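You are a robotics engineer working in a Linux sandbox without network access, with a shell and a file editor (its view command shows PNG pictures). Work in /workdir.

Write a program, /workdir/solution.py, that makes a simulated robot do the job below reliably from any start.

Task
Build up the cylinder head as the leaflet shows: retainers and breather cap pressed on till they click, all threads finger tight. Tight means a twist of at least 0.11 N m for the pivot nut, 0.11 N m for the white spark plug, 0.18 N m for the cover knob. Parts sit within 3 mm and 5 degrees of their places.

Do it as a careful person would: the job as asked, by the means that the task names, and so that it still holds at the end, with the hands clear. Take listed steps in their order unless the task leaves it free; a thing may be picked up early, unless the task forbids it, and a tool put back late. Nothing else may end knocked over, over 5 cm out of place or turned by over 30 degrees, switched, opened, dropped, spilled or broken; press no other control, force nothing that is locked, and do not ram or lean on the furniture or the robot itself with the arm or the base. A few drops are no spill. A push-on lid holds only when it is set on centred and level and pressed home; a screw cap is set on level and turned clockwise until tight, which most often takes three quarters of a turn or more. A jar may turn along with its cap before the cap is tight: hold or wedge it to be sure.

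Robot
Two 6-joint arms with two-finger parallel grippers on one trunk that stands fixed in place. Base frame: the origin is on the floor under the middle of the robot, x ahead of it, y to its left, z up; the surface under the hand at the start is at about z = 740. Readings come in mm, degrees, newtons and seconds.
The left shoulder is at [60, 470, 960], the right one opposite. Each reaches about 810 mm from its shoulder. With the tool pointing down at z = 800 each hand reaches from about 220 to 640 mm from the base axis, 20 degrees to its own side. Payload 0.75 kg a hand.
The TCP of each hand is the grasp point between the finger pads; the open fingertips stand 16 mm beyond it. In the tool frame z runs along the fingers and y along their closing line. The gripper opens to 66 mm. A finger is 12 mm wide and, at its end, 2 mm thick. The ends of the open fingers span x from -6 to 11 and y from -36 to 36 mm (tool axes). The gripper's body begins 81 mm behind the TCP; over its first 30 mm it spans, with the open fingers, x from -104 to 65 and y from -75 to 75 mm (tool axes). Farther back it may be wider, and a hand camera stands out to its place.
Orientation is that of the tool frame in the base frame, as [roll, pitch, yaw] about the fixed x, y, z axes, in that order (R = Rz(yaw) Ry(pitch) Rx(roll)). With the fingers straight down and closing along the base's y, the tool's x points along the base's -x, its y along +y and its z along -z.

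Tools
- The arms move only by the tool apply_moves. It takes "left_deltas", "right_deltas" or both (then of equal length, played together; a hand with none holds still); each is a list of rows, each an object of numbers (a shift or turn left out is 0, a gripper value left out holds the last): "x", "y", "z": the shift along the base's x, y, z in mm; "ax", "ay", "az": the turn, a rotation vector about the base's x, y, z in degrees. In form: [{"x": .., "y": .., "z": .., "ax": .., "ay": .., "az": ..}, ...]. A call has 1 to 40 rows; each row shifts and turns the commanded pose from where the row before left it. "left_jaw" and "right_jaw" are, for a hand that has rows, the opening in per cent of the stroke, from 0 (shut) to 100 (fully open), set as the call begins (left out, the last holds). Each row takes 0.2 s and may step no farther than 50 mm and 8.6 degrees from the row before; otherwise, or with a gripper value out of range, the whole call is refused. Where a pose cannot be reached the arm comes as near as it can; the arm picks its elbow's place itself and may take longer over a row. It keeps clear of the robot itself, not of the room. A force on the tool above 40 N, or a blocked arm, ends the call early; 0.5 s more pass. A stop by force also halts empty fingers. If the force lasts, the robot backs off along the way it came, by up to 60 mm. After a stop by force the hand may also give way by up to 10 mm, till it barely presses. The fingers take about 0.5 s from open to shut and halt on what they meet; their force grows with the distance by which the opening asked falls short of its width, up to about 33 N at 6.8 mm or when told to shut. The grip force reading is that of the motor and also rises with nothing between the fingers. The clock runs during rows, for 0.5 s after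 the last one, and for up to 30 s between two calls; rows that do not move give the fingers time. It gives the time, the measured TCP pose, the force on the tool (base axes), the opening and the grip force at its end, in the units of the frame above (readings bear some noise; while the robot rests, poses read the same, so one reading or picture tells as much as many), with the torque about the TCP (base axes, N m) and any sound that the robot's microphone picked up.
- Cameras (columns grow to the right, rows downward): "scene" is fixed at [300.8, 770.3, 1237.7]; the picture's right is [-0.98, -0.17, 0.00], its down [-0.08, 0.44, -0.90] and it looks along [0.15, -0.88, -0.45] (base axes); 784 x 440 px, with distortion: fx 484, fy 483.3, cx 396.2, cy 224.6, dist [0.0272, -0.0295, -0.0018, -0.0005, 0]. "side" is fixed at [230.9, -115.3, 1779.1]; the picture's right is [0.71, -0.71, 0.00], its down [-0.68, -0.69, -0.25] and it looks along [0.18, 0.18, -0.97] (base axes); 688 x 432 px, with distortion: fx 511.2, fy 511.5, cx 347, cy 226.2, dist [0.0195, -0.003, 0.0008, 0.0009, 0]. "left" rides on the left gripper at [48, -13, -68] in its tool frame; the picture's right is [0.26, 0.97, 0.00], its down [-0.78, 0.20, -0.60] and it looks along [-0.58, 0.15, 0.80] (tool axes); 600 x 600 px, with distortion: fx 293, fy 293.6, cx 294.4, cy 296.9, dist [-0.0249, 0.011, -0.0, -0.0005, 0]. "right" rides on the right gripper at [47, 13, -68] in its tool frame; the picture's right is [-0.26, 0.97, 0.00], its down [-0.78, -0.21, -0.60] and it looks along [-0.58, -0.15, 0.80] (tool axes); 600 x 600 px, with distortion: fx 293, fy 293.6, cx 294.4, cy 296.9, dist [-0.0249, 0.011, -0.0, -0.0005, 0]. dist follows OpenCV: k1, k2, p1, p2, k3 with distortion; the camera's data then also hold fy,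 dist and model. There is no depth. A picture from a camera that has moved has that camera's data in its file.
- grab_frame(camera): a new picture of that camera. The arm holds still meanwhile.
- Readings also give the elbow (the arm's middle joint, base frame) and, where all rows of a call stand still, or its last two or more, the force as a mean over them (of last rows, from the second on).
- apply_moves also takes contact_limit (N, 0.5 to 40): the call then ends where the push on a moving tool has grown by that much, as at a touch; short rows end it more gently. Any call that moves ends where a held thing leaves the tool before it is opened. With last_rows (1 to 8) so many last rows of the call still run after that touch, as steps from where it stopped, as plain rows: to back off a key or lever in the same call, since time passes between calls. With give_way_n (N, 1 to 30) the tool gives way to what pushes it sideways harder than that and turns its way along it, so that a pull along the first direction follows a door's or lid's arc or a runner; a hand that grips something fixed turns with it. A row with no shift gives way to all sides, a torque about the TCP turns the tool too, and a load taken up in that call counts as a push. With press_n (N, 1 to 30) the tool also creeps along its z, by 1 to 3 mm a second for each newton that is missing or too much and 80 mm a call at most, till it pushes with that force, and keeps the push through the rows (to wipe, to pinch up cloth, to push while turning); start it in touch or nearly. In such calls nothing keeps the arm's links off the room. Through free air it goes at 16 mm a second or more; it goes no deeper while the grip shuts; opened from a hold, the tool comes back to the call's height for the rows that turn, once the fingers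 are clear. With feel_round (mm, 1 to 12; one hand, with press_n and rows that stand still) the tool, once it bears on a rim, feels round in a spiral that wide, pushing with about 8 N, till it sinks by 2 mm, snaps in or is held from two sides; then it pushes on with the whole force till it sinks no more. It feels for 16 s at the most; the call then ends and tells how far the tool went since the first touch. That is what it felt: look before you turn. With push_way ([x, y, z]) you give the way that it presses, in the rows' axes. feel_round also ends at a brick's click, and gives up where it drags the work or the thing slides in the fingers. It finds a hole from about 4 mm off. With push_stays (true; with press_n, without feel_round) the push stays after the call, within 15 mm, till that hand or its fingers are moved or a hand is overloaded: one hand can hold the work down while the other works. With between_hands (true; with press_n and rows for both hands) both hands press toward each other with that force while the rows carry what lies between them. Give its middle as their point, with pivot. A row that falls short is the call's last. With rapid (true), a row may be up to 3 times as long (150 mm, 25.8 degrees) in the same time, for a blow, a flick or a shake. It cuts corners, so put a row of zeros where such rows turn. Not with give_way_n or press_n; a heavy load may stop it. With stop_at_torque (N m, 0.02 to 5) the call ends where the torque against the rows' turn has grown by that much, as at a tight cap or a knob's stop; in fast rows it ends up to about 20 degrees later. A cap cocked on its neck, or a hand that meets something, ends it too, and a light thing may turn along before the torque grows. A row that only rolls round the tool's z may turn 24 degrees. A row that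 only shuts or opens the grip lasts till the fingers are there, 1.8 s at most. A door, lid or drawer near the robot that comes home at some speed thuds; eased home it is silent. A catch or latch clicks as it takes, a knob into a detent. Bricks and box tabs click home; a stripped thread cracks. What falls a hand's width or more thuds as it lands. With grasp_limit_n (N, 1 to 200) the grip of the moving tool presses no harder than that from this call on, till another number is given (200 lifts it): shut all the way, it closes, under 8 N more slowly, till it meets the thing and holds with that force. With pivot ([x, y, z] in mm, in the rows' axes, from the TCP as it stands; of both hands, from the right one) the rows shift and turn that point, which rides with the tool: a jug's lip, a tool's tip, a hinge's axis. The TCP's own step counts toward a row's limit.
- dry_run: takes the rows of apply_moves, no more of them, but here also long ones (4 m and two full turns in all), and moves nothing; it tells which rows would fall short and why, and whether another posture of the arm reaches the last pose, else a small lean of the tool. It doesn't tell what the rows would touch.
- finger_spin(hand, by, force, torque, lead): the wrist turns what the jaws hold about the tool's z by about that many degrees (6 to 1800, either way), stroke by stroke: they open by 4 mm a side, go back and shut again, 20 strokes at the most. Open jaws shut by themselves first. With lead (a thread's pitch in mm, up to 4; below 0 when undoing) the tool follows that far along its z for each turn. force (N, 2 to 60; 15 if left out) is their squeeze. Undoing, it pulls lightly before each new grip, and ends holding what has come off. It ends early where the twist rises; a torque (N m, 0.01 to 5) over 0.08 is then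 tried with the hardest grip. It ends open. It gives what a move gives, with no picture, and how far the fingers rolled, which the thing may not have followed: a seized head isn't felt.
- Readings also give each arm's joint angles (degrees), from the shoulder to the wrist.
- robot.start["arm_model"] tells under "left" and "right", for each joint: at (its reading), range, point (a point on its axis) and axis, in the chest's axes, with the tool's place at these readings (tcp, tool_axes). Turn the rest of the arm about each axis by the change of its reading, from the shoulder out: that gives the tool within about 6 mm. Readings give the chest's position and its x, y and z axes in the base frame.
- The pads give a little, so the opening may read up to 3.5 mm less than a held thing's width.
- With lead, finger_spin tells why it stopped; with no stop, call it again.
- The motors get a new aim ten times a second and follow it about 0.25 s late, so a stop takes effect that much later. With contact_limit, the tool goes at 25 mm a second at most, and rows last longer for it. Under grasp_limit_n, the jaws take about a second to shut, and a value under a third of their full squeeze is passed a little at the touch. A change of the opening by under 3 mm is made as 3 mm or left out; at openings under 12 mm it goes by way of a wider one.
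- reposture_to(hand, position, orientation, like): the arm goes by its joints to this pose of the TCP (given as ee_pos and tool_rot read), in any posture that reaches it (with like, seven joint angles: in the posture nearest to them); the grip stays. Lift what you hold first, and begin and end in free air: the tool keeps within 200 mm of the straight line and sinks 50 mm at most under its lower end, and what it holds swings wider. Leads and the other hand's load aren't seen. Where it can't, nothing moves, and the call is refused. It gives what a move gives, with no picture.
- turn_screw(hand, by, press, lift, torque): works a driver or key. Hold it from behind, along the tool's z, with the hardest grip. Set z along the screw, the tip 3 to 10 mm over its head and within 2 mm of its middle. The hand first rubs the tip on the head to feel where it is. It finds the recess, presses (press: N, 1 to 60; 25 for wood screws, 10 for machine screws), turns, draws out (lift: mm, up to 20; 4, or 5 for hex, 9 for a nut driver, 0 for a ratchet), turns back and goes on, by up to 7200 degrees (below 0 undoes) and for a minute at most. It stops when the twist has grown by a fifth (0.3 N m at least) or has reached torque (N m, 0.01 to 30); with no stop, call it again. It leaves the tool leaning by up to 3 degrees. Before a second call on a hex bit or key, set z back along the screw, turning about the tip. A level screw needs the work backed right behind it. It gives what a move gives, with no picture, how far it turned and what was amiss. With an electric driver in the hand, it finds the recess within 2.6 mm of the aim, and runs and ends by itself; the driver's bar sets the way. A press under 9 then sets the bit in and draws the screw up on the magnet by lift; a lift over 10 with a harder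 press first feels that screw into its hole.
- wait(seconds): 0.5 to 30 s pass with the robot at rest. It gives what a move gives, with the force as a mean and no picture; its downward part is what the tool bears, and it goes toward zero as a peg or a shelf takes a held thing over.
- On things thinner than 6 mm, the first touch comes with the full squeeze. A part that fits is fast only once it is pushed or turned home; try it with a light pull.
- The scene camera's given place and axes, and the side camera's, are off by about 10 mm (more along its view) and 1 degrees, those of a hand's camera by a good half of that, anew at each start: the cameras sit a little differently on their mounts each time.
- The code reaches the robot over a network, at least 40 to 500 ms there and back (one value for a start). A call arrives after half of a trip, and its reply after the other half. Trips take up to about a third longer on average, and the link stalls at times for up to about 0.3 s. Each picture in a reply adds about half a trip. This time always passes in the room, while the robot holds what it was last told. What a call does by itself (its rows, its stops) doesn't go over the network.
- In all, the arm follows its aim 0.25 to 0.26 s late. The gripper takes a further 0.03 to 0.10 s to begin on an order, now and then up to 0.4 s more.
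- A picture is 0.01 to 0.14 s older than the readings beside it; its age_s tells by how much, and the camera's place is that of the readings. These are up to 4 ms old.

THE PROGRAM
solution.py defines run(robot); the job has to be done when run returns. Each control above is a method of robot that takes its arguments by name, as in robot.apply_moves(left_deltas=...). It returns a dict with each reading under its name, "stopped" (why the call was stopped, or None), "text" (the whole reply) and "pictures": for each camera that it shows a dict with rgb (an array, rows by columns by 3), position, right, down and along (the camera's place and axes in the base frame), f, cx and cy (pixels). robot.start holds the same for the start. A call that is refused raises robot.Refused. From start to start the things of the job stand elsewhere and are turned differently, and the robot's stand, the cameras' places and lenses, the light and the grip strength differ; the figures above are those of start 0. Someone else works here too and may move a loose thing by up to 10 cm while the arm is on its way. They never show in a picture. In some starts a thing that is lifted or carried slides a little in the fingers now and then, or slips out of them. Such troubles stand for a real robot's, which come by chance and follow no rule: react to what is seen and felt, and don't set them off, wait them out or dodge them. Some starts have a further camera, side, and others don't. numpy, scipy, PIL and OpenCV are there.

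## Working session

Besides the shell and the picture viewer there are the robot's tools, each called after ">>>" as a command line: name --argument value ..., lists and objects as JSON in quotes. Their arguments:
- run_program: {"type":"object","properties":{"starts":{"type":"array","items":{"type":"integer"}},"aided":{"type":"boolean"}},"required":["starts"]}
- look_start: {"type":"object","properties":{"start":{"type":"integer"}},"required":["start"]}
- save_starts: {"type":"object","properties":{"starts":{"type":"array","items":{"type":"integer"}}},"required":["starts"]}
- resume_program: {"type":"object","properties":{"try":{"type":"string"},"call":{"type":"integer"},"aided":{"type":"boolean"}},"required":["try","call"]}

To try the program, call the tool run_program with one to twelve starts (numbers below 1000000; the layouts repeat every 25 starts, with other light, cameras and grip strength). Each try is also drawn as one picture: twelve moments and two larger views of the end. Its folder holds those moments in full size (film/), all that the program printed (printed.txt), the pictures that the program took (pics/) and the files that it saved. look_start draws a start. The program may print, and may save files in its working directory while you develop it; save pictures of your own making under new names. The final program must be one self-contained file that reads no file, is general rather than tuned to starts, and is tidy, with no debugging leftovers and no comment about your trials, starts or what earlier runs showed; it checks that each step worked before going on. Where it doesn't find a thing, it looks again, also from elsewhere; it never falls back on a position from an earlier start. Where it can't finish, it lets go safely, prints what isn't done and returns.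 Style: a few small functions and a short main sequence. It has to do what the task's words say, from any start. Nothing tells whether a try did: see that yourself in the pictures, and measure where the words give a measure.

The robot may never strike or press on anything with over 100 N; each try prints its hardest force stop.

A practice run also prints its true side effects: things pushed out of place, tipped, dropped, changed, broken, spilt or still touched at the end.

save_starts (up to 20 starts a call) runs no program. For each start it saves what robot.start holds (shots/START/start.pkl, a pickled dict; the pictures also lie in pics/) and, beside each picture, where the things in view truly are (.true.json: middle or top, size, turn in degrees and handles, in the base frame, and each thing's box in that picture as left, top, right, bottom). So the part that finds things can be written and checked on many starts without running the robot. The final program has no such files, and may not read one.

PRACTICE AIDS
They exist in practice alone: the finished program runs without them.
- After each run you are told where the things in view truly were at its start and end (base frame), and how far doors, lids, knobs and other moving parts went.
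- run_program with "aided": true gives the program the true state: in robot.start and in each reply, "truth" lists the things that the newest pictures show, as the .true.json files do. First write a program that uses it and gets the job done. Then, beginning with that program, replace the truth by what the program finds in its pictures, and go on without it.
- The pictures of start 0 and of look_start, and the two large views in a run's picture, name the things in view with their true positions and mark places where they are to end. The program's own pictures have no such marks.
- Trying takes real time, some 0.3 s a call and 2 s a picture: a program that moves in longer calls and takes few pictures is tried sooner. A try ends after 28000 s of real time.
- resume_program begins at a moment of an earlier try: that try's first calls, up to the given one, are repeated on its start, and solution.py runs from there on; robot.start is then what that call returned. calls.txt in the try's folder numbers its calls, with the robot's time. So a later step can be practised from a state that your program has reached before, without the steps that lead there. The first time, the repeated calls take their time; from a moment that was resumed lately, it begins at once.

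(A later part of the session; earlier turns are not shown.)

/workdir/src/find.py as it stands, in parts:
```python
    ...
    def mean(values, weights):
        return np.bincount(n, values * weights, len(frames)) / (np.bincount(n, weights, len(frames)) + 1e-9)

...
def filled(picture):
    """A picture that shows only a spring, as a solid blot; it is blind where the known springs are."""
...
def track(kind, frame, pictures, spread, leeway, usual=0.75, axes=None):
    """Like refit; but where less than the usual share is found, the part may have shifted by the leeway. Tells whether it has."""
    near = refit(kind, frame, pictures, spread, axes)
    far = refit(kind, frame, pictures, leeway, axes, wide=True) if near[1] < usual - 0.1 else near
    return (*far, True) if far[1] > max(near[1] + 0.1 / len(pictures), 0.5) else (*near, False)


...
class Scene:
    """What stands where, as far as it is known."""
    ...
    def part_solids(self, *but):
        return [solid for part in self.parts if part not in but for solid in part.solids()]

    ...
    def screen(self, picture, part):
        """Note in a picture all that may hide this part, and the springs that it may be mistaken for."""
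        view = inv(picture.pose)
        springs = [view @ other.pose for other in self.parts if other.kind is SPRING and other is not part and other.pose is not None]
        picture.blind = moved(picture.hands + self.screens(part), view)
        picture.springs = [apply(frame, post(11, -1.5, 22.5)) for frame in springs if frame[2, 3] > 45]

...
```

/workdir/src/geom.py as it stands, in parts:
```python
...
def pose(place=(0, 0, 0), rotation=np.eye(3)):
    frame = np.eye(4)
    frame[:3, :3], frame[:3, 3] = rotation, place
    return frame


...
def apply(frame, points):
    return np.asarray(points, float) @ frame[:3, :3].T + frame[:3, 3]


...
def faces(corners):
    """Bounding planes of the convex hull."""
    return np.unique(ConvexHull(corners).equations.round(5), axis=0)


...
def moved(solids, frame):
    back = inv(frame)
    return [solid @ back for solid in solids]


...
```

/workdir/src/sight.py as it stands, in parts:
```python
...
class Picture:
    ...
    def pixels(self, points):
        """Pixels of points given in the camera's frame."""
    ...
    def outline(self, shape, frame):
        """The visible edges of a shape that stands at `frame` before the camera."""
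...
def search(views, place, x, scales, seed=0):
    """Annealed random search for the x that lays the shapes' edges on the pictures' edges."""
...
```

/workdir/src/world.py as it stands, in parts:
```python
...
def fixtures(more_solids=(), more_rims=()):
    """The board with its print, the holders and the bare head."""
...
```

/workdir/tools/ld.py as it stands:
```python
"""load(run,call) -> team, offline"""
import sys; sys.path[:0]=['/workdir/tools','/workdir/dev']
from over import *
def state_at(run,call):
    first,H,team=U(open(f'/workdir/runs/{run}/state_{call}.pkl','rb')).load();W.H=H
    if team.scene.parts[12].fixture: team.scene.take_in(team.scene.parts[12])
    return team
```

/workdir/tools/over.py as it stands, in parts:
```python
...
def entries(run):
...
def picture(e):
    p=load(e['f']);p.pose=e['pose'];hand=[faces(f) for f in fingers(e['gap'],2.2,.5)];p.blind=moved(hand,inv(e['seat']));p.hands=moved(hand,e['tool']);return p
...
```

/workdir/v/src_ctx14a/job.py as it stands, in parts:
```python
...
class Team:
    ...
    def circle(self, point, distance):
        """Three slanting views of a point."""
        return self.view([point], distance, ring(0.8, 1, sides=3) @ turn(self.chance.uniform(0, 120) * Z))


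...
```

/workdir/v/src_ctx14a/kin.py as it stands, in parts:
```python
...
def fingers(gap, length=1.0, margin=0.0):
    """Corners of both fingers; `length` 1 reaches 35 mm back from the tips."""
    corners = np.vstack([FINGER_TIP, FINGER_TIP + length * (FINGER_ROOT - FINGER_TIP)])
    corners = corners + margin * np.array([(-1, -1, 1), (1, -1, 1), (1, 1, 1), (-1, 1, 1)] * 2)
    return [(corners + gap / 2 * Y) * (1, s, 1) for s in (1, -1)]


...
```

```bash
cd /workdir; cat > tools/sp.py <<'EOF'
"""sp.py run...: refit of held springs near the seat, with and without masks of the other spring"""
import sys; sys.path[:0]=['/workdir/tools']
from ld import *
import re
for run in sys.argv[1:]:
    E=entries(run);out=[]
    for l in open(f'/workdir/runs/{run}/log.txt'):
        w=l.split()
        if len(w)<3 or w[1] not in('gauge','inspect') or 'true' not in l: continue
        c=int(w[0]);e=E.get(c)
        if e is None: continue
        two=(c-1) in E and E[c-1]['side']!=e['side'];ew=E[c-1] if two else e
        true=np.array(re.search(r'true \[(.*?)\]',l).group(1).split(),float)
        if abs(true[0]+4)>6 or abs(abs(true[1])-20)>6 or true[2]>135: continue
        if w[1]=='gauge':
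            if ew['held']!=SPRING.name: continue
            F=ew['tool']@(e['hold'] if two else ew['hold'])
        else:
            if true[2]>112: continue
            F=pose((-4,20*np.sign(true[1]),96))
        S=Scene(TABLE-1000*Z);me=None
        for q in S.parts: q.pose=None
        for n,f in ew['parts']:
            if n==SPRING.name and norm(apply(f,SPRING.middle)-true)<15: continue
            next(q for q in S.parts if q.kind.name==n and q.pose is None).pose=f
        res=[]
        F0=pose(true-apply(F,SPRING.middle)+(0.5,-0.5,1.5))@F
        for mode in(0,1):
            ps=[]
            for x in ([ew,e] if two else [ew]):
                p=picture(x)
                if x is not ew: p.hands+=moved([faces(f) for f in fingers(ew['gap'],2.2,.5)],ew['tool'])
                S.screen(p,None)
                if mode==0: p.springs=[];p.blind=moved(p.hands+S.fixtures.solids+S.part_solids(),inv(p.pose))
                ps.append(p)
            for sub in (ps,ps[:1]):
                f,sh,_=track(SPRING,F0,sub,(1,1,2,1.5,1.5,2),(4,4,8,8,8,10),1 if w[1]=='inspect' else .7);res.append(np.r_[apply(f,SPRING.middle)-true,sh])
        out.append(np.concatenate(res))
        if np.abs(out[-1]).max()>2.5: print(run[-3:],c,w[1],len(ps),true,*[r.round(1) for r in res])
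    out=np.array(out);print(run,len(out),'rms',np.sqrt((out**2).mean(0)).reshape(4,4).round(2).tolist(),flush=True)
EOF
export OMP_NUM_THREADS=1 OPENBLAS_NUM_THREADS=1
(python3 tools/sp.py 027_start117 027_start101 027_start103 027_start106 027_start110 > v/a.txt 2>&1 & python3 tools/sp.py 027_start118 027_start107 027_start112 027_start113 027_start114 > v/b.txt 2>&1; wait); cut -c1-200 v/a.txt v/b.txt
```

```text
117 91 gauge 2 [ -3.3  20.1 108. ] [-0.4  0.3  3.   0.8] [-0.2  0.3  2.5  0.8] [-0.6  0.2  3.4  0.8] [-0.2  0.3  2.5  0.8]
117 97 gauge 2 [ -3.3  20.1 108. ] [-0.6  0.2  3.3  0.7] [-0.1  0.3  2.3  0.8] [-1.  -0.1  4.5  0.8] [-0.1  0.3  2.3  0.8]
117 100 gauge 2 [ -3.3  20.1 108. ] [-1.4 -0.1  4.1  0.7] [-0.4  0.3  1.7  0.8] [-1.4 -0.1  4.1  0.8] [-0.4  0.3  1.7  0.8]
117 103 gauge 2 [ -4.3  20.2 108. ] [-1.2 -0.5  4.4  0.7] [-0.1 -0.1  1.7  0.8] [-1.2 -0.5  4.4  0.8] [-0.1 -0.1  1.7  0.8]
117 118 gauge 2 [ -3.3  20.1 108. ] [-0.5  0.1  2.6  0.7] [-0.2  0.1  2.1  0.8] [-0.6 -0.   3.   0.8] [-0.2  0.1  2.1  0.8]
117 124 gauge 2 [ -3.3  20.1 108. ] [-0.9 -0.4  2.7  0.7] [-0.4 -0.2  1.6  0.8] [-1.  -0.5  3.   0.8] [-0.4 -0.2  1.6  0.8]
117 127 gauge 2 [ -3.3  20.1 108. ] [-1.1 -0.5  4.   0.7] [-0.3 -0.2  1.9  0.8] [-1.2 -0.5  4.   0.8] [-0.3 -0.2  1.9  0.8]
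117 130 gauge 2 [ -3.3  20.1 108. ] [-1.2 -0.6  3.9  0.7] [-0.4 -0.2  1.6  0.8] [-1.2 -0.6  3.9  0.8] [-0.4 -0.2  1.6  0.8]
117 142 gauge 2 [ -4.3  20.2 108. ] [-0.6 -0.7  4.1  0.6] [ 0.1 -0.4  2.1  0.8] [-0.6 -0.7  4.1  0.7] [ 0.1 -0.4  2.1  0.8]
117 145 gauge 2 [ -4.3  19.2 108. ] [-0.4  0.1  4.   0.6] [0.1 0.3 2.5 0.8] [-0.4  0.1  4.   0.7] [0.1 0.3 2.5 0.8]
117 148 gauge 2 [ -4.3  19.2 108. ] [-0.2  0.1  3.5  0.6] [0.2 0.2 2.6 0.8] [-0.2  0.1  3.5  0.7] [0.2 0.2 2.6 0.8]
117 151 gauge 2 [ -4.3  20.2 108. ] [-0.5 -0.9  4.2  0.7] [ 0.2 -0.6  2.1  0.8] [-0.5 -0.9  4.2  0.8] [ 0.2 -0.6  2.1  0.8]
117 154 gauge 2 [ -4.3  20.2 107. ] [-0.7 -0.8  4.9  0.7] [ 0.2 -0.4  2.3  0.8] [-0.7 -0.8  4.9  0.8] [ 0.2 -0.4  2.3  0.8]
117 159 inspect 2 [ -4.3  20.2 107. ] [ 1.2  1.  -1.2  0.8] [0.4 0.6 2.2 1. ] [-0.3  0.2  5.1  0.7] [0.4 0.6 2.2 1. ]
117 189 gauge 2 [ -2.7 -20.9 134. ] [ 1.1 -0.5 -2.6  0.8] [-0.3 -0.3  0.9  1. ] [-0.8 -0.2  2.2  0.9] [-0.3 -0.3  0.9  1. ]
117 192 gauge 2 [ -3.7 -20.9 116. ] [-0.7 -0.5  2.7  0.7] [-0.1 -0.7  1.4  0.9] [-0.7 -0.5  2.6  0.9] [-0.1 -0.7  1.4  0.9]
117 195 gauge 2 [ -3.7 -19.9 108. ] [-1.2 -0.1  5.4  0.7] [ 0.2 -0.4  1.5  0.9] [-1.2 -0.1  5.3  0.9] [ 0.2 -0.4  1.5  0.9]
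117 198 gauge 2 [ -3.7 -19.9 108. ] [-1.  -0.3  5.2  0.7] [ 0.3 -0.6  1.8  0.9] [-1.  -0.3  5.1  1. ] [ 0.3 -0.6  1.8  0.9]
117 201 gauge 2 [ -3.7 -19.9 108. ] [-1.1 -0.3  5.2  0.7] [ 0.3 -0.6  1.7  0.9] [-1.1 -0.3  5.2  1. ] [ 0.3 -0.6  1.7  0.9]
117 204 gauge 2 [ -3.7 -20.9 107. ] [-1.7  0.3  6.1  0.7] [ 0.2 -0.2  1.4  0.9] [-1.7  0.3  6.1  0.9] [ 0.2 -0.2  1.4  0.9]
117 207 gauge 2 [ -4.7 -19.8 108. ] [-0.6  0.3  3.7  0.7] [ 0.1 -0.   1.2  0.9] [-0.7  0.3  3.6  0.9] [ 0.1 -0.   1.2  0.9]
117 210 gauge 2 [ -4.7 -19.8 107. ] [-0.4  0.4  4.4  0.7] [ 0.3 -0.1  1.3  0.9] [-0.5  0.4  4.7  0.9] [ 0.3 -0.1  1.3  0.9]
117 225 gauge 2 [ -3.7 -19.9 108. ] [-0.2  0.1  4.3  0.7] [ 0.3 -0.3  1.3  0.9] [-0.3  0.2  4.6  1. ] [ 0.3 -0.3  1.3  0.9]
117 228 gauge 2 [ -3.7 -19.9 108. ] [-0.1  0.   3.8  0.7] [ 0.3 -0.3  1.4  1. ] [-0.3  0.1  4.4  0.9] [ 0.3 -0.3  1.4  1. ]
117 231 gauge 2 [ -3.7 -19.9 108. ] [-0.4  0.2  4.6  0.7] [ 0.3 -0.3  1.3  1. ] [-0.4  0.2  4.7  1. ] [ 0.3 -0.3  1.3  1. ]
117 234 gauge 2 [ -3.7 -19.9 108. ] [-0.3  0.1  3.4  0.7] [ 0.1 -0.2  1.1  0.9] [-0.4  0.2  3.9  0.9] [ 0.1 -0.2  1.1  0.9]
117 237 gauge 2 [ -3.7 -19.9 108. ] [-0.4  0.2  3.2  0.7] [-0.1 -0.2  0.9  0.9] [-0.5  0.2  3.6  0.9] [-0.1 -0.2  0.9  0.9]
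117 252 gauge 2 [ -3.7 -20.9 108. ] [-0.1  0.4  4.2  0.7] [0.3 0.  1.4 1. ] [-0.2  0.5  4.6  0.9] [0.3 0.  1.4 1. ]
117 255 gauge 2 [ -3.7 -20.9 108. ] [-0.1  0.4  4.2  0.7] [0.3 0.1 1.4 1. ] [-0.2  0.5  4.7  0.9] [0.3 0.1 1.4 1. ]
117 258 gauge 2 [ -3.7 -20.9 108. ] [-0.1  0.7  3.6  0.7] [0.2 0.4 1.1 1. ] [-0.2  0.9  4.5  0.9] [0.2 0.4 1.1 1. ]
117 261 gauge 2 [ -3.7 -19.9 108. ] [-0.2 -0.1  3.7  0.7] [ 0.1 -0.5  1.4  0.9] [-0.3 -0.   4.3  0.9] [ 0.1 -0.5  1.4  0.9]
117 264 gauge 2 [ -3.7 -19.9 108. ] [-0.3  0.1  4.2  0.7] [-0.  -0.4  1.2  0.9] [-0.4  0.1  4.4  0.9] [-0.  -0.4  1.2  0.9]
117 269 inspect 2 [ -3.7 -19.9 107. ] [-0.4 -0.   5.9  0.8] [-0.2 -0.5  1.6  1. ] [-0.4 -0.1  5.9  1. ] [-0.2 -0.5  1.6  1. ]
117 309 gauge 2 [ -4.7 -19.8 108. ] [1.7 0.1 4.3 0.7] [ 0.9 -0.2  1.5  0.9] [1.7 0.1 4.2 0.8] [ 0.9 -0.2  1.5  0.9]
117 312 gauge 2 [ -3.7 -20.9 107. ] [1.5 0.6 5.8 0.8] [0.4 0.1 1.9 1. ] [1.5 0.5 5.4 0.7] [0.4 0.1 1.9 1. ]
117 315 gauge 2 [ -3.7 -20.9 107. ] [1.1 0.5 4.9 0.7] [0.4 0.  1.9 1. ] [1.1 0.5 4.9 0.7] [0.4 0.  1.9 1. ]
117 318 gauge 2 [ -3.7 -20.9 107. ] [0.8 0.6 5.6 0.7] [0.1 0.1 2.  0.9] [0.8 0.6 5.6 0.7] [0.1 0.1 2.  0.9]
117 321 gauge 2 [ -3.7 -20.9 107. ] [0.8 0.7 5.4 0.7] [0.1 0.1 2.  0.9] [0.8 0.7 5.4 0.7] [0.1 0.1 2.  0.9]
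117 348 gauge 2 [ -3.7 -20.9 108. ] [1.  1.1 4.5 0.7] [0.4 0.5 1.4 0.9] [1.  1.1 4.5 0.7] [0.4 0.5 1.4 0.9]
117 351 gauge 2 [ -3.7 -20.9 107. ] [0.9 0.9 5.8 0.8] [0.2 0.2 1.8 0.9] [0.9 0.9 5.8 0.8] [0.2 0.2 1.8 0.9]
117 354 gauge 2 [ -3.7 -20.9 107. ] [1.2 0.9 5.2 0.7] [0.5 0.2 1.6 0.9] [1.2 0.9 5.2 0.7] [0.5 0.2 1.6 0.9]
117 357 gauge 2 [ -3.7 -20.9 107. ] [0.9 1.1 5.8 0.7] [0.1 0.4 1.9 0.9] [0.9 1.1 5.8 0.7] [0.1 0.4 1.9 0.9]
117 360 gauge 2 [ -3.7 -20.9 107. ] [0.8 1.2 5.2 0.8] [0.1 0.5 1.7 0.9] [0.8 1.2 5.3 0.8] [0.1 0.5 1.7 0.9]
117 381 gauge 2 [ -3.7 -19.9 108. ] [ 0.8 -0.3  3.5  0.8] [ 0.5 -0.6  1.9  0.9] [ 0.8 -0.3  3.5  0.8] [ 0.5 -0.6  1.9  0.9]
117 384 gauge 2 [ -3.7 -19.9 107. ] [ 0.7 -0.2  4.8  0.8] [ 0.3 -0.6  2.4  0.9] [ 0.7 -0.2  4.8  0.8] [ 0.3 -0.6  2.4  0.9]
117 387 gauge 2 [ -3.7 -19.9 108. ] [ 0.6 -0.1  3.8  0.8] [ 0.4 -0.5  2.   0.9] [ 0.6 -0.1  3.8  0.8] [ 0.4 -0.5  2.   0.9]
117 390 gauge 2 [ -3.7 -19.9 107. ] [0.8 0.1 5.3 0.8] [ 0.4 -0.4  2.2  0.9] [0.8 0.1 5.3 0.8] [ 0.4 -0.4  2.2  0.9]
117 393 gauge 2 [ -3.7 -19.9 107. ] [0.6 0.2 4.7 0.8] [ 0.2 -0.2  2.1  0.9] [0.6 0.2 4.7 0.8] [ 0.2 -0.2  2.1  0.9]
117 398 inspect 2 [ -3.7 -18.9 107. ] [ 0.2 -0.6  5.1  0.7] [-0.  -1.   2.2  1. ] [ 0.2 -0.6  5.1  0.7] [-0.  -1.   2.2  1. ]
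117 462 gauge 2 [ -3.7 -20.9 108. ] [-2.  -0.2  3.9  0.7] [0.1 0.5 0.8 0.7] [-2.  -0.2  3.9  0.7] [0.1 0.5 0.8 0.7]
117 465 gauge 2 [ -3.7 -18.9 108. ] [-6.5 -2.3  8.3  0.6] [ 0.2 -0.6  0.3  0.8] [-0.3 -0.7  0.8  0.6] [ 0.2 -0.6  0.3  0.8]
117 468 gauge 2 [ -3.7 -18.9 109. ] [-2.1 -1.   4.1  0.7] [ 0.3 -0.4  1.1  0.7] [-2.1 -1.   4.1  0.7] [ 0.3 -0.4  1.1  0.7]
117 635 gauge 2 [ -2.7 -19.9 108. ] [-2.7  0.3  3.1  0.7] [-0.5 -0.3  0.1  0.8] [-1.3 -0.1  1.   0.8] [-0.5 -0.3  0.1  0.8]
117 638 gauge 2 [ -2.7 -19.9 108. ] [-4.1  0.6  4.3  0.7] [-0.6 -0.3 -0.5  0.9] [-1.6 -0.   0.7  0.8] [-0.6 -0.3 -0.5  0.9]
117 644 gauge 2 [ -2.7 -19.9 107. ] [-2.6  0.1  3.7  0.7] [-0.4 -0.3  0.3  0.8] [-2.6  0.1  3.7  0.7] [-0.4 -0.3  0.3  0.8]
117 671 gauge 2 [ -3.7 -18.9 108. ] [-1.2  0.2  4.3  0.8] [-0.  -0.1  1.4  0.9] [-1.2  0.2  4.3  1. ] [-0.  -0.1  1.4  0.9]
117 674 gauge 2 [ -3.7 -18.9 108. ] [-0.7  0.2  4.6  0.7] [0.3 0.1 2.  0.8] [-0.8  0.2  4.8  0.8] [0.3 0.1 2.  0.8]
117 677 gauge 2 [ -3.7 -18.9 108. ] [-0.8  0.2  4.6  0.9] [0.3 0.1 1.7 1. ] [-0.9  0.2  4.7  1. ] [0.3 0.1 1.7 1. ]
117 680 gauge 2 [ -3.7 -18.9 108. ] [-0.2  0.4  3.9  1. ] [0.4 0.3 1.9 1. ] [-0.4  0.4  4.2  1. ] [0.4 0.3 1.9 1. ]
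117 698 gauge 2 [ -3.7 -20.9 128. ] [ 0.4 -0.4  2.2  0.8] [ 0.5 -0.4  1.8  1. ] [ 0.3 -0.5  2.7  1. ] [ 0.5 -0.4  1.8  1. ]
117 704 gauge 2 [ -3.7 -20.9 128. ] [ 0.4 -0.3  2.4  0.8] [ 0.5 -0.2  1.8  1. ] [ 0.3 -0.3  2.6  1. ] [ 0.5 -0.2  1.8  1. ]
117 791 gauge 2 [ -2.8 -21.9 135. ] [ 1.7  0.2 -4.3  0.8] [ 0.1 -0.4  1.5  1. ] [-0.1 -0.4  2.1  0.9] [ 0.1 -0.4  1.5  1. ]
117 867 gauge 2 [ -3.7 -19.9 108. ] [-0.8 -0.3  4.9  0.6] [0.2 0.1 2.6 0.8] [-0.8 -0.3  5.1  0.6] [0.2 0.1 2.6 0.8]
117 870 gauge 2 [ -3.7 -19.9 109. ] [-1.2 -0.6  4.6  0.7] [-0.  -0.1  1.8  1. ] [-1.2 -0.6  4.6  0.7] [-0.  -0.1  1.8  1. ]
117 873 gauge 2 [ -3.7 -19.9 108. ] [-1.1 -0.5  5.6  0.7] [ 0.1 -0.1  2.4  0.8] [-1.1 -0.5  5.6  0.7] [ 0.1 -0.1  2.4  0.8]
117 876 gauge 2 [ -4.7 -19.8 108. ] [-1.3 -0.6  5.7  0.7] [ 0.1 -0.   2.1  1. ] [ 0.9  0.3 -0.2  0.9] [ 0.1 -0.   2.1  1. ]
027_start117 124 rms [[1.12, 0.51, 3.36, 0.75], [0.36, 0.39, 1.66, 0.92], [0.84, 0.47, 3.32, 0.86], [0.36, 0.39, 1.66, 0.92]]
027_start101 15 rms [[0.76, 0.5, 0.96, 0.78], [0.37, 0.43, 0.49, 0.88], [0.75, 0.49, 0.96, 0.8], [0.37, 0.43, 0.49, 0.88]]
103 97 gauge 2 [ -3.3  20.1 108. ] [-1.9  0.6  0.   0.7] [-4.2  1.   4.4  0.8] [-1.9  0.6  0.   0.7] [-4.2  1.   4.4  0.8]
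103 103 gauge 2 [ -3.3  20.1 109. ] [-1.2  1.1  4.5  0.7] [-2.6  1.1  9.2  0.7] [-1.2  1.1  4.5  0.7] [-2.6  1.1  9.2  0.7]
103 127 gauge 2 [ -3.3  20.1 112. ] [0.6 0.8 0.6 0.7] [0.6 0.9 2.8 0.7] [0.6 0.8 0.6 0.7] [0.6 0.9 2.8 0.7]
103 136 gauge 2 [ -3.3  20.1 110. ] [0.6 1.1 2.2 0.8] [0.5 1.  2.8 0.7] [0.6 1.1 2.2 0.8] [0.5 1.  2.8 0.7]
103 160 gauge 2 [ -3.3  21.1 110. ] [ 0.5 -0.1  2.3  0.7] [ 0.5 -0.2  2.6  0.7] [ 0.5 -0.1  2.3  0.7] [ 0.5 -0.2  2.6  0.7]
103 174 inspect 2 [ -3.6  21.1 107. ] [0.2 0.  3.2 0.8] [0.3 0.1 1.8 1. ] [0.2 0.  3.1 0.8] [0.3 0.1 1.8 1. ]
103 206 gauge 2 [ -1.3 -20.  109. ] [-1.1  0.2  3.6  0.7] [-0.8  0.2  2.5  0.7] [-1.1  0.2  3.6  0.7] [-0.8  0.2  2.5  0.7]
103 209 gauge 2 [ -1.3 -20.  109. ] [-0.7  0.5  3.7  0.7] [-0.6  0.5  3.1  0.8] [-0.7  0.5  3.7  0.7] [-0.6  0.5  3.1  0.8]
103 212 gauge 2 [ -1.3 -20.  109. ] [-1.4  0.3  3.5  0.7] [-1.   0.3  2.2  0.8] [-1.4  0.3  3.5  0.7] [-1.   0.3  2.2  0.8]
103 227 gauge 2 [ -3.7 -19.9 117. ] [ 0.7 -0.2  2.   0.9] [ 0.5 -0.4  2.8  0.9] [ 0.7 -0.2  2.   0.9] [ 0.5 -0.4  2.8  0.9]
103 230 gauge 2 [ -3.7 -19.9 108. ] [ 0.4 -0.6  2.7  0.7] [ 0.6 -0.6  2.6  0.8] [ 0.4 -0.6  2.7  0.7] [ 0.6 -0.6  2.6  0.8]
103 236 gauge 2 [ -3.7 -19.9 108. ] [ 0.7 -0.3  3.   0.6] [ 0.7 -0.3  2.7  0.7] [ 0.7 -0.3  3.   0.6] [ 0.7 -0.3  2.7  0.7]
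103 239 gauge 2 [ -3.7 -19.9 108. ] [ 0.7 -0.2  2.9  0.7] [ 0.8 -0.3  2.7  0.7] [ 0.7 -0.2  2.8  0.7] [ 0.8 -0.3  2.7  0.7]
027_start103 35 rms [[0.89, 0.66, 2.14, 0.77], [1.02, 0.59, 2.72, 0.79], [0.89, 0.66, 2.14, 0.77], [1.02, 0.59, 2.72, 0.79]]
106 143 inspect 2 [ -3.3 -19.1 107. ] [ 1.2 -0.4 -2.6  0.8] [ 0.3 -0.   1.6  1. ] [ 1.2 -0.4 -2.6  0.8] [ 0.3 -0.   1.6  1. ]
027_start106 16 rms [[0.47, 0.45, 1.02, 0.83], [0.32, 0.42, 1.39, 0.89], [0.47, 0.45, 1.02, 0.83], [0.32, 0.42, 1.39, 0.89]]
110 85 gauge 2 [ -5.  20. 108.] [ 0.7 -0.1  0.2  0.6] [-2.7  0.5  1.4  0.9] [ 0.7 -0.1  0.2  0.6] [-2.7  0.5  1.4  0.9]
027_start110 10 rms [[0.73, 0.66, 0.91, 0.66], [0.95, 0.46, 1.0, 0.78], [0.73, 0.76, 0.73, 0.69], [0.95, 0.46, 1.0, 0.79]]
118 120 gauge 2 [ -5.  20. 108.] [1.8 0.1 5.1 0.8] [ 0.7 -0.2  2.2  1. ] [1.8 0.1 5.1 0.8] [ 0.7 -0.2  2.2  1. ]
118 123 gauge 2 [ -4.  20. 108.] [1.2 0.1 4.7 0.7] [ 0.4 -0.3  2.3  0.9] [1.2 0.1 4.7 0.7] [ 0.4 -0.3  2.3  0.9]
118 126 gauge 2 [ -5.  20. 108.] [1.4 0.1 5.1 0.8] [ 0.6 -0.3  2.3  1. ] [1.4 0.1 5.1 0.8] [ 0.6 -0.3  2.3  1. ]
118 129 gauge 2 [ -5.  20. 108.] [1.3 0.4 5.1 0.8] [ 0.5 -0.   2.2  1. ] [1.3 0.4 5.1 0.8] [ 0.5 -0.   2.2  1. ]
118 132 gauge 2 [ -5.  20. 108.] [1.4 0.7 5.  0.8] [0.5 0.3 1.9 1. ] [1.4 0.7 5.  0.8] [0.5 0.3 1.9 1. ]
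118 144 gauge 2 [ -5.  21. 117.] [ 0.8 -0.5  3.   1. ] [ 0.6 -0.6  2.3  1. ] [ 0.8 -0.5  3.   1. ] [ 0.6 -0.6  2.3  1. ]
118 147 gauge 2 [ -5.  21. 108.] [ 1.2 -0.2  5.3  0.7] [ 0.5 -0.6  2.4  1. ] [ 1.2 -0.2  5.3  0.7] [ 0.5 -0.6  2.4  1. ]
118 150 gauge 2 [ -5.  20. 108.] [ 1.8 -0.1  5.4  0.7] [ 1.  -0.6  1.9  1. ] [ 1.8 -0.1  5.4  0.7] [ 1.  -0.6  1.9  1. ]
118 153 gauge 2 [ -5.  20. 108.] [1.4 0.2 5.2 0.7] [ 0.6 -0.2  2.   1. ] [1.4 0.2 5.2 0.7] [ 0.6 -0.2  2.   1. ]
118 156 gauge 2 [ -5.  20. 108.] [1.1 0.4 5.6 0.7] [ 0.3 -0.1  2.2  1. ] [1.1 0.4 5.6 0.7] [ 0.3 -0.1  2.2  1. ]
118 159 gauge 2 [ -5.  20. 108.] [1.3 0.6 5.6 0.7] [0.5 0.1 1.9 1. ] [1.3 0.6 5.6 0.7] [0.5 0.1 1.9 1. ]
118 186 gauge 2 [ -4.  21. 108.] [-0.4 -0.5  2.9  0.5] [-0.4 -0.5  2.9  1. ] [-0.4 -0.5  2.9  0.5] [-0.4 -0.5  2.9  1. ]
118 189 gauge 2 [ -4.  20. 108.] [-0.7  0.2  2.6  0.5] [-0.7  0.2  2.6  0.9] [-0.7  0.2  2.6  0.5] [-0.7  0.2  2.6  0.9]
118 192 gauge 2 [ -4.  20. 108.] [-0.6  0.3  2.5  0.5] [-0.6  0.3  2.5  0.9] [-0.6  0.3  2.5  0.5] [-0.6  0.3  2.5  0.9]
118 200 inspect 2 [ -4.  20. 107.] [-0.1  0.3  6.2  0.9] [-0.6 -0.1  2.2  1. ] [-0.1  0.3  6.2  0.9] [-0.6 -0.1  2.2  1. ]
027_start118 41 rms [[1.24, 0.59, 3.12, 0.74], [0.72, 0.54, 1.69, 0.92], [1.23, 0.61, 3.12, 0.76], [0.72, 0.54, 1.69, 0.92]]
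107 103 inspect 2 [ -4. -20. 107.] [ 2.6 -0.3 -5.8  0.7] [0.1 0.2 1.1 1. ] [ 2.6 -0.3 -5.7  0.7] [0.1 0.2 1.1 1. ]
027_start107 18 rms [[1.18, 0.41, 1.52, 0.74], [0.59, 0.29, 0.71, 0.84], [1.18, 0.42, 1.49, 0.76], [0.44, 0.29, 0.71, 0.82]]
112 70 gauge 2 [ -3.  20. 108.] [-1.3  0.7  2.6  0.8] [-0.1  0.4  0.7  0.8] [-1.3  0.7  2.6  0.8] [-0.1  0.4  0.7  0.8]
027_start112 15 rms [[0.89, 0.51, 1.63, 0.76], [0.3, 0.42, 1.01, 0.84], [0.86, 0.5, 1.65, 0.78], [0.3, 0.42, 1.01, 0.84]]
113 63 gauge 2 [ -3.  19. 116.] [-0.   1.   2.7  0.8] [-0.1  0.9  2.8  0.9] [-0.   1.   2.7  0.8] [-0.1  0.9  2.8  0.9]
113 66 gauge 2 [ -2.  20. 109.] [-0.9  0.2  3.3  0.8] [-0.2  0.1  1.9  0.8] [-0.9  0.2  3.3  0.8] [-0.2  0.1  1.9  0.8]
113 69 gauge 2 [ -2.  20. 109.] [-0.8  0.2  3.3  0.9] [-0.2  0.2  1.9  0.8] [-0.8  0.2  3.3  0.9] [-0.2  0.2  1.9  0.8]
113 72 gauge 2 [ -2.  19. 109.] [-1.2  1.2  3.3  0.8] [-0.5  1.3  2.   0.8] [-1.2  1.2  3.3  0.8] [-0.5  1.3  2.   0.8]
113 75 gauge 2 [ -2.  20. 109.] [-1.2  0.2  2.9  0.7] [-0.4  0.3  1.6  0.6] [-1.2  0.2  2.9  0.7] [-0.4  0.3  1.6  0.6]
113 78 gauge 2 [ -2.  20. 109.] [-1.2  0.4  3.1  0.9] [-0.4  0.4  1.2  0.8] [-1.2  0.4  3.1  0.9] [-0.4  0.4  1.2  0.8]
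113 108 gauge 2 [ -2.  19. 109.] [-1.   1.3  3.1  0.8] [-0.4  1.3  1.8  0.7] [-1.   1.3  3.1  0.8] [-0.4  1.3  1.8  0.7]
113 111 gauge 2 [ -2.  19. 109.] [-0.8  1.6  2.5  0.9] [-0.3  1.3  1.8  0.8] [-0.8  1.6  2.5  0.9] [-0.3  1.3  1.8  0.8]
113 114 gauge 2 [ -2.  19. 109.] [-1.6  1.1  3.   0.9] [-0.5  1.1  1.1  0.8] [-1.6  1.1  3.   0.9] [-0.5  1.1  1.1  0.8]
113 117 gauge 2 [ -2.  19. 109.] [-1.   1.1  2.7  0.8] [-0.4  1.   1.5  0.7] [-1.   1.1  2.7  0.8] [-0.4  1.   1.5  0.7]
113 138 gauge 2 [ -2.  19. 111.] [0.1 0.9 3.3 0.8] [0.1 0.9 3.4 0.8] [0.1 0.9 3.3 0.8] [0.1 0.9 3.4 0.8]
113 141 gauge 2 [ -2.  19. 109.] [-0.5  1.3  3.4  0.8] [-0.3  1.2  2.5  0.8] [-0.5  1.3  3.4  0.8] [-0.3  1.2  2.5  0.8]
113 144 gauge 2 [ -2.  19. 109.] [-0.8  1.1  3.8  0.8] [-0.3  1.1  2.4  0.8] [-0.8  1.1  3.8  0.8] [-0.3  1.1  2.4  0.8]
113 147 gauge 2 [ -2.  19. 109.] [-0.7  1.2  3.5  0.8] [-0.2  1.2  2.2  0.8] [-0.7  1.2  3.5  0.8] [-0.2  1.2  2.2  0.8]
113 150 gauge 2 [ -2.  19. 109.] [-0.7  1.   3.4  0.8] [-0.2  1.1  2.4  0.8] [-0.7  1.   3.4  0.8] [-0.2  1.1  2.4  0.8]
113 153 gauge 2 [ -2.  19. 109.] [-0.5  1.3  3.1  0.8] [-0.2  1.3  2.3  0.8] [-0.5  1.3  3.1  0.8] [-0.2  1.3  2.3  0.8]
113 188 gauge 2 [ -2. -21. 109.] [-2.5  1.2  3.9  0.9] [-0.4  1.1  0.4  0.9] [-2.5  1.2  3.9  0.9] [-0.4  1.1  0.4  0.9]
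113 191 gauge 2 [ -2. -21. 109.] [-1.8  1.   2.7  0.9] [-0.4  0.9  0.4  0.9] [-1.8  1.   2.7  0.9] [-0.4  0.9  0.4  0.9]
113 219 gauge 2 [ -4. -20. 134.] [ 0.2 -0.3  1.7  0.7] [ 0.5 -0.2  2.6  1. ] [ 0.2 -0.3  1.6  0.9] [ 0.5 -0.2  2.6  1. ]
113 234 gauge 2 [ -4. -21. 108.] [0.7 0.2 3.6 0.7] [0.4 0.1 2.9 1. ] [0.7 0.2 3.6 0.8] [0.4 0.1 2.9 1. ]
113 237 gauge 2 [ -5. -21. 109.] [0.5 0.2 3.4 0.7] [0.5 0.1 3.2 1. ] [0.6 0.2 3.5 0.8] [0.5 0.1 3.2 1. ]
113 240 gauge 2 [ -5. -21. 109.] [0.3 0.5 3.9 0.8] [0.2 0.3 3.3 0.9] [0.3 0.5 4.  0.9] [0.2 0.3 3.3 0.9]
113 243 gauge 2 [ -5. -21. 109.] [ 0.4 -0.   3.5  0.7] [ 0.4 -0.   3.4  0.9] [ 0.4 -0.   3.6  0.8] [ 0.4 -0.   3.4  0.9]
113 246 gauge 2 [ -5. -21. 109.] [0.2 0.1 3.2 0.6] [0.2 0.  3.1 0.9] [0.3 0.1 3.4 0.8] [0.2 0.  3.1 0.9]
113 258 gauge 2 [ -4. -21. 134.] [-0.2 -0.4  1.3  0.7] [ 0.3 -0.   3.1  1. ] [-0.1 -0.3  1.5  0.9] [ 0.3 -0.   3.1  1. ]
113 261 gauge 2 [ -5. -20. 115.] [ 0.3 -0.5  0.7  0.7] [ 0.8 -0.1  2.8  0.9] [ 0.7 -0.2  2.5  0.9] [ 0.8 -0.1  2.8  0.9]
113 264 gauge 2 [ -5. -20. 109.] [ 0.2 -0.2  3.5  0.7] [ 0.2 -0.2  3.4  1. ] [ 0.3 -0.2  3.6  0.8] [ 0.2 -0.2  3.4  1. ]
113 267 gauge 2 [ -5. -21. 109.] [0.7 0.6 3.7 0.7] [0.5 0.4 2.8 1. ] [0.8 0.6 3.9 0.9] [0.5 0.4 2.8 1. ]
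113 270 gauge 2 [ -5. -21. 109.] [0.4 0.3 4.  0.8] [0.2 0.1 3.2 1. ] [0.4 0.3 4.1 1. ] [0.2 0.1 3.2 1. ]
113 273 gauge 2 [ -5. -21. 109.] [0.5 0.1 3.  0.6] [0.5 0.1 2.9 0.9] [0.6 0.1 3.1 0.8] [0.5 0.1 2.9 0.9]
113 276 gauge 2 [ -5. -21. 109.] [0.8 0.3 2.8 0.7] [0.7 0.2 2.4 1. ] [0.8 0.3 3.  0.8] [0.7 0.2 2.4 1. ]
113 294 gauge 2 [ -3. -20. 133.] [-0.3 -1.   0.6  0.7] [ 0.3 -0.5  2.9  1. ] [-0.3 -1.   0.7  0.9] [ 0.3 -0.5  2.9  1. ]
113 297 gauge 2 [ -4. -20. 114.] [-0.2 -0.7  0.9  0.6] [ 0.4 -0.3  3.1  0.9] [ 0.2 -0.5  2.2  0.8] [ 0.4 -0.3  3.1  0.9]
113 300 gauge 2 [ -5. -21. 109.] [ 0.6 -0.1  3.5  0.7] [ 0.5 -0.2  3.   1. ] [ 0.7 -0.1  3.7  0.8] [ 0.5 -0.2  3.   1. ]
113 303 gauge 2 [ -5. -21. 109.] [ 0.6 -0.3  3.3  0.7] [ 0.5 -0.4  3.   0.9] [ 0.6 -0.4  3.4  0.8] [ 0.5 -0.4  3.   0.9]
113 306 gauge 2 [ -5. -21. 109.] [ 0.5 -0.3  3.1  0.6] [ 0.5 -0.3  2.9  1. ] [ 0.5 -0.3  3.2  0.8] [ 0.5 -0.3  2.9  1. ]
113 309 gauge 2 [ -5. -21. 109.] [ 0.8 -0.1  3.3  0.7] [ 0.7 -0.2  2.8  1. ] [ 0.9 -0.1  3.5  0.9] [ 0.7 -0.2  2.8  1. ]
113 312 gauge 2 [ -5. -21. 108.] [0.9 0.4 4.1 0.6] [0.6 0.1 2.9 0.9] [1.  0.4 4.4 0.8] [0.6 0.1 2.9 0.9]
113 317 inspect 2 [ -3. -20. 107.] [-0.2 -0.1  5.7  0.7] [-0.7 -0.5  2.7  1. ] [-0.6 -0.4  3.3  0.8] [-0.7 -0.5  2.7  1. ]
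113 366 gauge 2 [ -3. -19. 108.] [ 1.  -1.1  2.1  0.5] [ 1.7 -2.3 10.3  0.9] [ 1.  -1.1  2.1  0.5] [ 1.7 -2.3 10.3  0.9]
027_start113 72 rms [[0.87, 0.75, 2.64, 0.76], [0.46, 0.76, 2.38, 0.88], [0.88, 0.75, 2.64, 0.81], [0.46, 0.76, 2.38, 0.88]]
114 87 gauge 2 [ -4.5  20.7 108. ] [ 1.5 -0.7  4.3  0.7] [ 0.7 -0.5  2.   0.9] [ 1.5 -0.7  4.3  0.7] [ 0.7 -0.5  2.   0.9]
114 90 gauge 2 [ -5.5  20.7 108. ] [ 2.6 -0.6  4.6  0.7] [ 1.4 -0.1  1.3  0.8] [ 2.6 -0.6  4.6  0.7] [ 1.4 -0.1  1.3  0.8]
114 93 gauge 2 [ -4.4  19.7 108. ] [ 2.4 -0.1  3.7  0.6] [1.2 0.4 1.4 0.7] [ 2.4 -0.1  3.7  0.6] [1.2 0.4 1.4 0.7]
114 96 gauge 2 [ -4.4  19.7 107. ] [ 2.6 -0.1  4.3  0.7] [1.3 0.5 1.5 0.7] [ 2.6 -0.1  4.2  0.7] [1.3 0.5 1.5 0.7]
114 99 gauge 2 [ -4.4  19.7 108. ] [2.8 0.1 3.3 0.7] [1.4 0.2 2.  0.8] [2.7 0.1 3.3 0.7] [1.4 0.2 2.  0.8]
114 120 gauge 2 [ -5.5  20.7 108. ] [ 2.1 -0.6  4.7  0.8] [ 1.3 -0.3  1.8  0.8] [ 2.1 -0.6  4.7  0.8] [ 1.3 -0.3  1.8  0.8]
114 123 gauge 2 [ -5.5  20.7 108. ] [ 1.9 -0.5  4.7  0.8] [ 1.2 -0.2  1.9  0.8] [ 1.9 -0.5  4.7  0.8] [ 1.2 -0.2  1.9  0.8]
114 126 gauge 2 [ -5.5  20.7 108. ] [ 2.  -0.5  4.5  0.8] [ 1.2 -0.3  1.7  0.8] [ 2.  -0.5  4.5  0.8] [ 1.2 -0.3  1.7  0.8]
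114 129 gauge 2 [ -5.5  20.7 108. ] [ 2.1 -0.6  4.8  0.7] [ 1.3 -0.2  1.6  0.8] [ 2.1 -0.7  4.8  0.7] [ 1.3 -0.2  1.6  0.8]
114 132 gauge 2 [ -4.5  20.7 108. ] [ 1.6 -1.1  4.6  0.7] [ 0.9 -0.7  2.1  0.8] [ 1.6 -1.1  4.6  0.7] [ 0.9 -0.7  2.1  0.8]
114 150 gauge 2 [ -4.5  20.7 108. ] [ 0.8 -0.8  5.3  0.6] [ 0.4 -0.9  2.3  0.9] [ 0.8 -0.8  5.2  0.7] [ 0.4 -0.9  2.3  0.9]
114 153 gauge 2 [ -4.5  20.7 108. ] [ 1.3 -0.7  4.9  0.7] [ 0.7 -0.8  2.1  0.9] [ 1.5 -0.6  4.5  0.7] [ 0.7 -0.8  2.1  0.9]
114 156 gauge 2 [ -4.5  20.7 108. ] [ 1.3 -0.9  4.8  0.7] [ 0.7 -0.6  2.2  0.8] [ 1.3 -0.9  4.8  0.7] [ 0.7 -0.6  2.2  0.8]
114 159 gauge 2 [ -4.4  19.7 108. ] [ 1.3 -0.4  4.9  0.7] [ 0.8 -0.1  2.7  0.8] [ 1.3 -0.4  5.   0.7] [ 0.8 -0.1  2.7  0.8]
114 162 gauge 2 [ -4.5  20.7 108. ] [ 1.2 -1.1  4.9  0.7] [ 0.6 -0.7  2.2  0.8] [ 1.2 -1.1  4.9  0.7] [ 0.6 -0.7  2.2  0.8]
114 167 inspect 2 [ -4.4  19.7 107. ] [ 0.8 -0.4  5.6  0.9] [ 0.3 -0.1  2.3  1. ] [ 0.8 -0.4  5.6  0.9] [ 0.3 -0.1  2.3  1. ]
114 209 gauge 2 [ -4.6 -20.4 114. ] [-0.3 -0.4  1.3  0.7] [ 0.1 -0.8  2.6  1. ] [-0.3 -0.4  1.3  0.7] [ 0.1 -0.8  2.6  1. ]
114 212 gauge 2 [ -5.7 -19.4 109. ] [ 1.4 -1.5  4.   0.7] [ 0.7 -0.9  1.7  1. ] [ 1.4 -1.5  4.   0.7] [ 0.7 -0.9  1.7  1. ]
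114 215 gauge 2 [ -4.7 -19.4 108. ] [ 0.4 -1.4  4.9  0.7] [-0.1 -0.9  2.8  1. ] [ 0.4 -1.4  4.9  0.7] [-0.1 -0.9  2.8  1. ]
114 218 gauge 2 [ -4.7 -19.4 108. ] [ 1.2 -1.3  5.3  0.7] [ 0.4 -0.7  2.5  1. ] [ 1.2 -1.3  5.3  0.7] [ 0.4 -0.7  2.5  1. ]
114 221 gauge 2 [ -3.7 -19.3 108. ] [ 0.7 -1.5  4.4  0.7] [ 0.1 -1.1  2.4  1. ] [ 0.7 -1.5  4.4  0.7] [ 0.1 -1.1  2.4  1. ]
114 224 gauge 2 [ -3.7 -19.3 107. ] [-0.2 -1.   3.   0.7] [-0.2 -0.9  2.6  1. ] [-0.2 -1.   3.   0.7] [-0.2 -0.9  2.6  1. ]
114 251 gauge 2 [ -2.7 -18.2 116. ] [-0.8 -0.9  2.2  0.7] [-0.8 -1.   2.8  1. ] [-0.8 -0.9  2.2  0.7] [-0.8 -1.   2.8  1. ]
114 254 gauge 2 [ -3.7 -19.3 108. ] [-0.8 -0.8  1.9  0.7] [-0.7 -1.   2.6  1. ] [-0.8 -0.8  1.9  0.7] [-0.7 -1.   2.6  1. ]
114 257 gauge 2 [ -3.7 -19.3 108. ] [-0.4 -0.6  2.3  0.6] [-0.4 -0.7  2.5  1. ] [-0.4 -0.6  2.3  0.6] [-0.4 -0.7  2.5  1. ]
114 260 gauge 2 [ -3.7 -19.3 108. ] [ 0.1 -1.2  5.3  0.6] [-0.3 -0.7  2.2  1. ] [ 0.1 -1.2  5.3  0.6] [-0.3 -0.7  2.2  1. ]
114 263 gauge 2 [ -3.7 -19.3 108. ] [-0.  -1.3  5.5  0.6] [-0.5 -0.8  2.2  1. ] [-0.  -1.3  5.5  0.6] [-0.5 -0.8  2.2  1. ]
114 266 gauge 2 [ -3.7 -19.3 107. ] [ 0.1 -1.6  6.4  0.7] [-0.5 -0.8  2.5  1. ] [-1.2  0.  -2.3  0.9] [-0.5 -0.8  2.5  1. ]
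114 271 inspect 2 [ -3.7 -19.3 107. ] [-0.3 -1.5  6.7  0.6] [-0.9 -1.   2.4  1. ] [-0.3 -1.5  6.7  0.6] [-0.9 -1.   2.4  1. ]
027_start114 37 rms [[1.31, 0.9, 4.08, 0.71], [0.8, 0.73, 2.18, 0.91], [1.33, 0.86, 3.95, 0.71], [0.8, 0.73, 2.18, 0.91]]
```

```bash
cd /workdir; cat > tools/sp2.py <<'EOF'
import sys; sys.path[:0]=['/workdir/tools']
from ld import *
ims=[];sc=4;crop=70
for a in sys.argv[1:]:
    run,c,y=a.split(':');E=entries('027_start'+run);col=[]
    for x in (E[int(c)-1],E[int(c)]):
        F=pose((-4,float(y),96));S=Scene(TABLE-1000*Z)
        for q in S.parts: q.pose=None
        for n,f in x['parts']:
            if n==SPRING.name and norm(f[:2,3]-F[:2,3])<15: continue
            next(q for q in S.parts if q.kind.name==n and q.pose is None).pose=f
        p=picture(x);S.screen(p,None);b=filled(p)
        c0=p.pixels(apply(inv(p.pose)@F,SPRING.middle));w=int(300*44/norm(p.pose[:3,3]-F[:3,3]));u,v=np.clip(c0-w/2,0,600-w).astype(int)
        for q in (p,b):
            s=280/w;im=cv2.resize((255*(q.rgb[v:v+w,u:u+w,::-1]/255.)**.6).astype(np.uint8),(280,280),interpolation=cv2.INTER_CUBIC)
            if q is b:
                im=im//3+cv2.resize((170*(p.rgb[v:v+w,u:u+w,::-1]/255.)**.6).astype(np.uint8),(280,280),interpolation=cv2.INTER_CUBIC)
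                for uu,vv in q.outline(SPRING.shape,inv(p.pose)@F)[1]: cv2.circle(im,(int((uu-u+.5)*s),int((vv-v+.5)*s)),1,(0,0,255),-1)
            col.append(im[::-1,::-1])
    ims.append(np.hstack(col))
cv2.imwrite('/workdir/v/a.png',np.vstack(ims))
EOF
python3 tools/sp2.py 117:269:-20 114:271:-20 118:200:20 117:159:20
```

```text
(no output)
```

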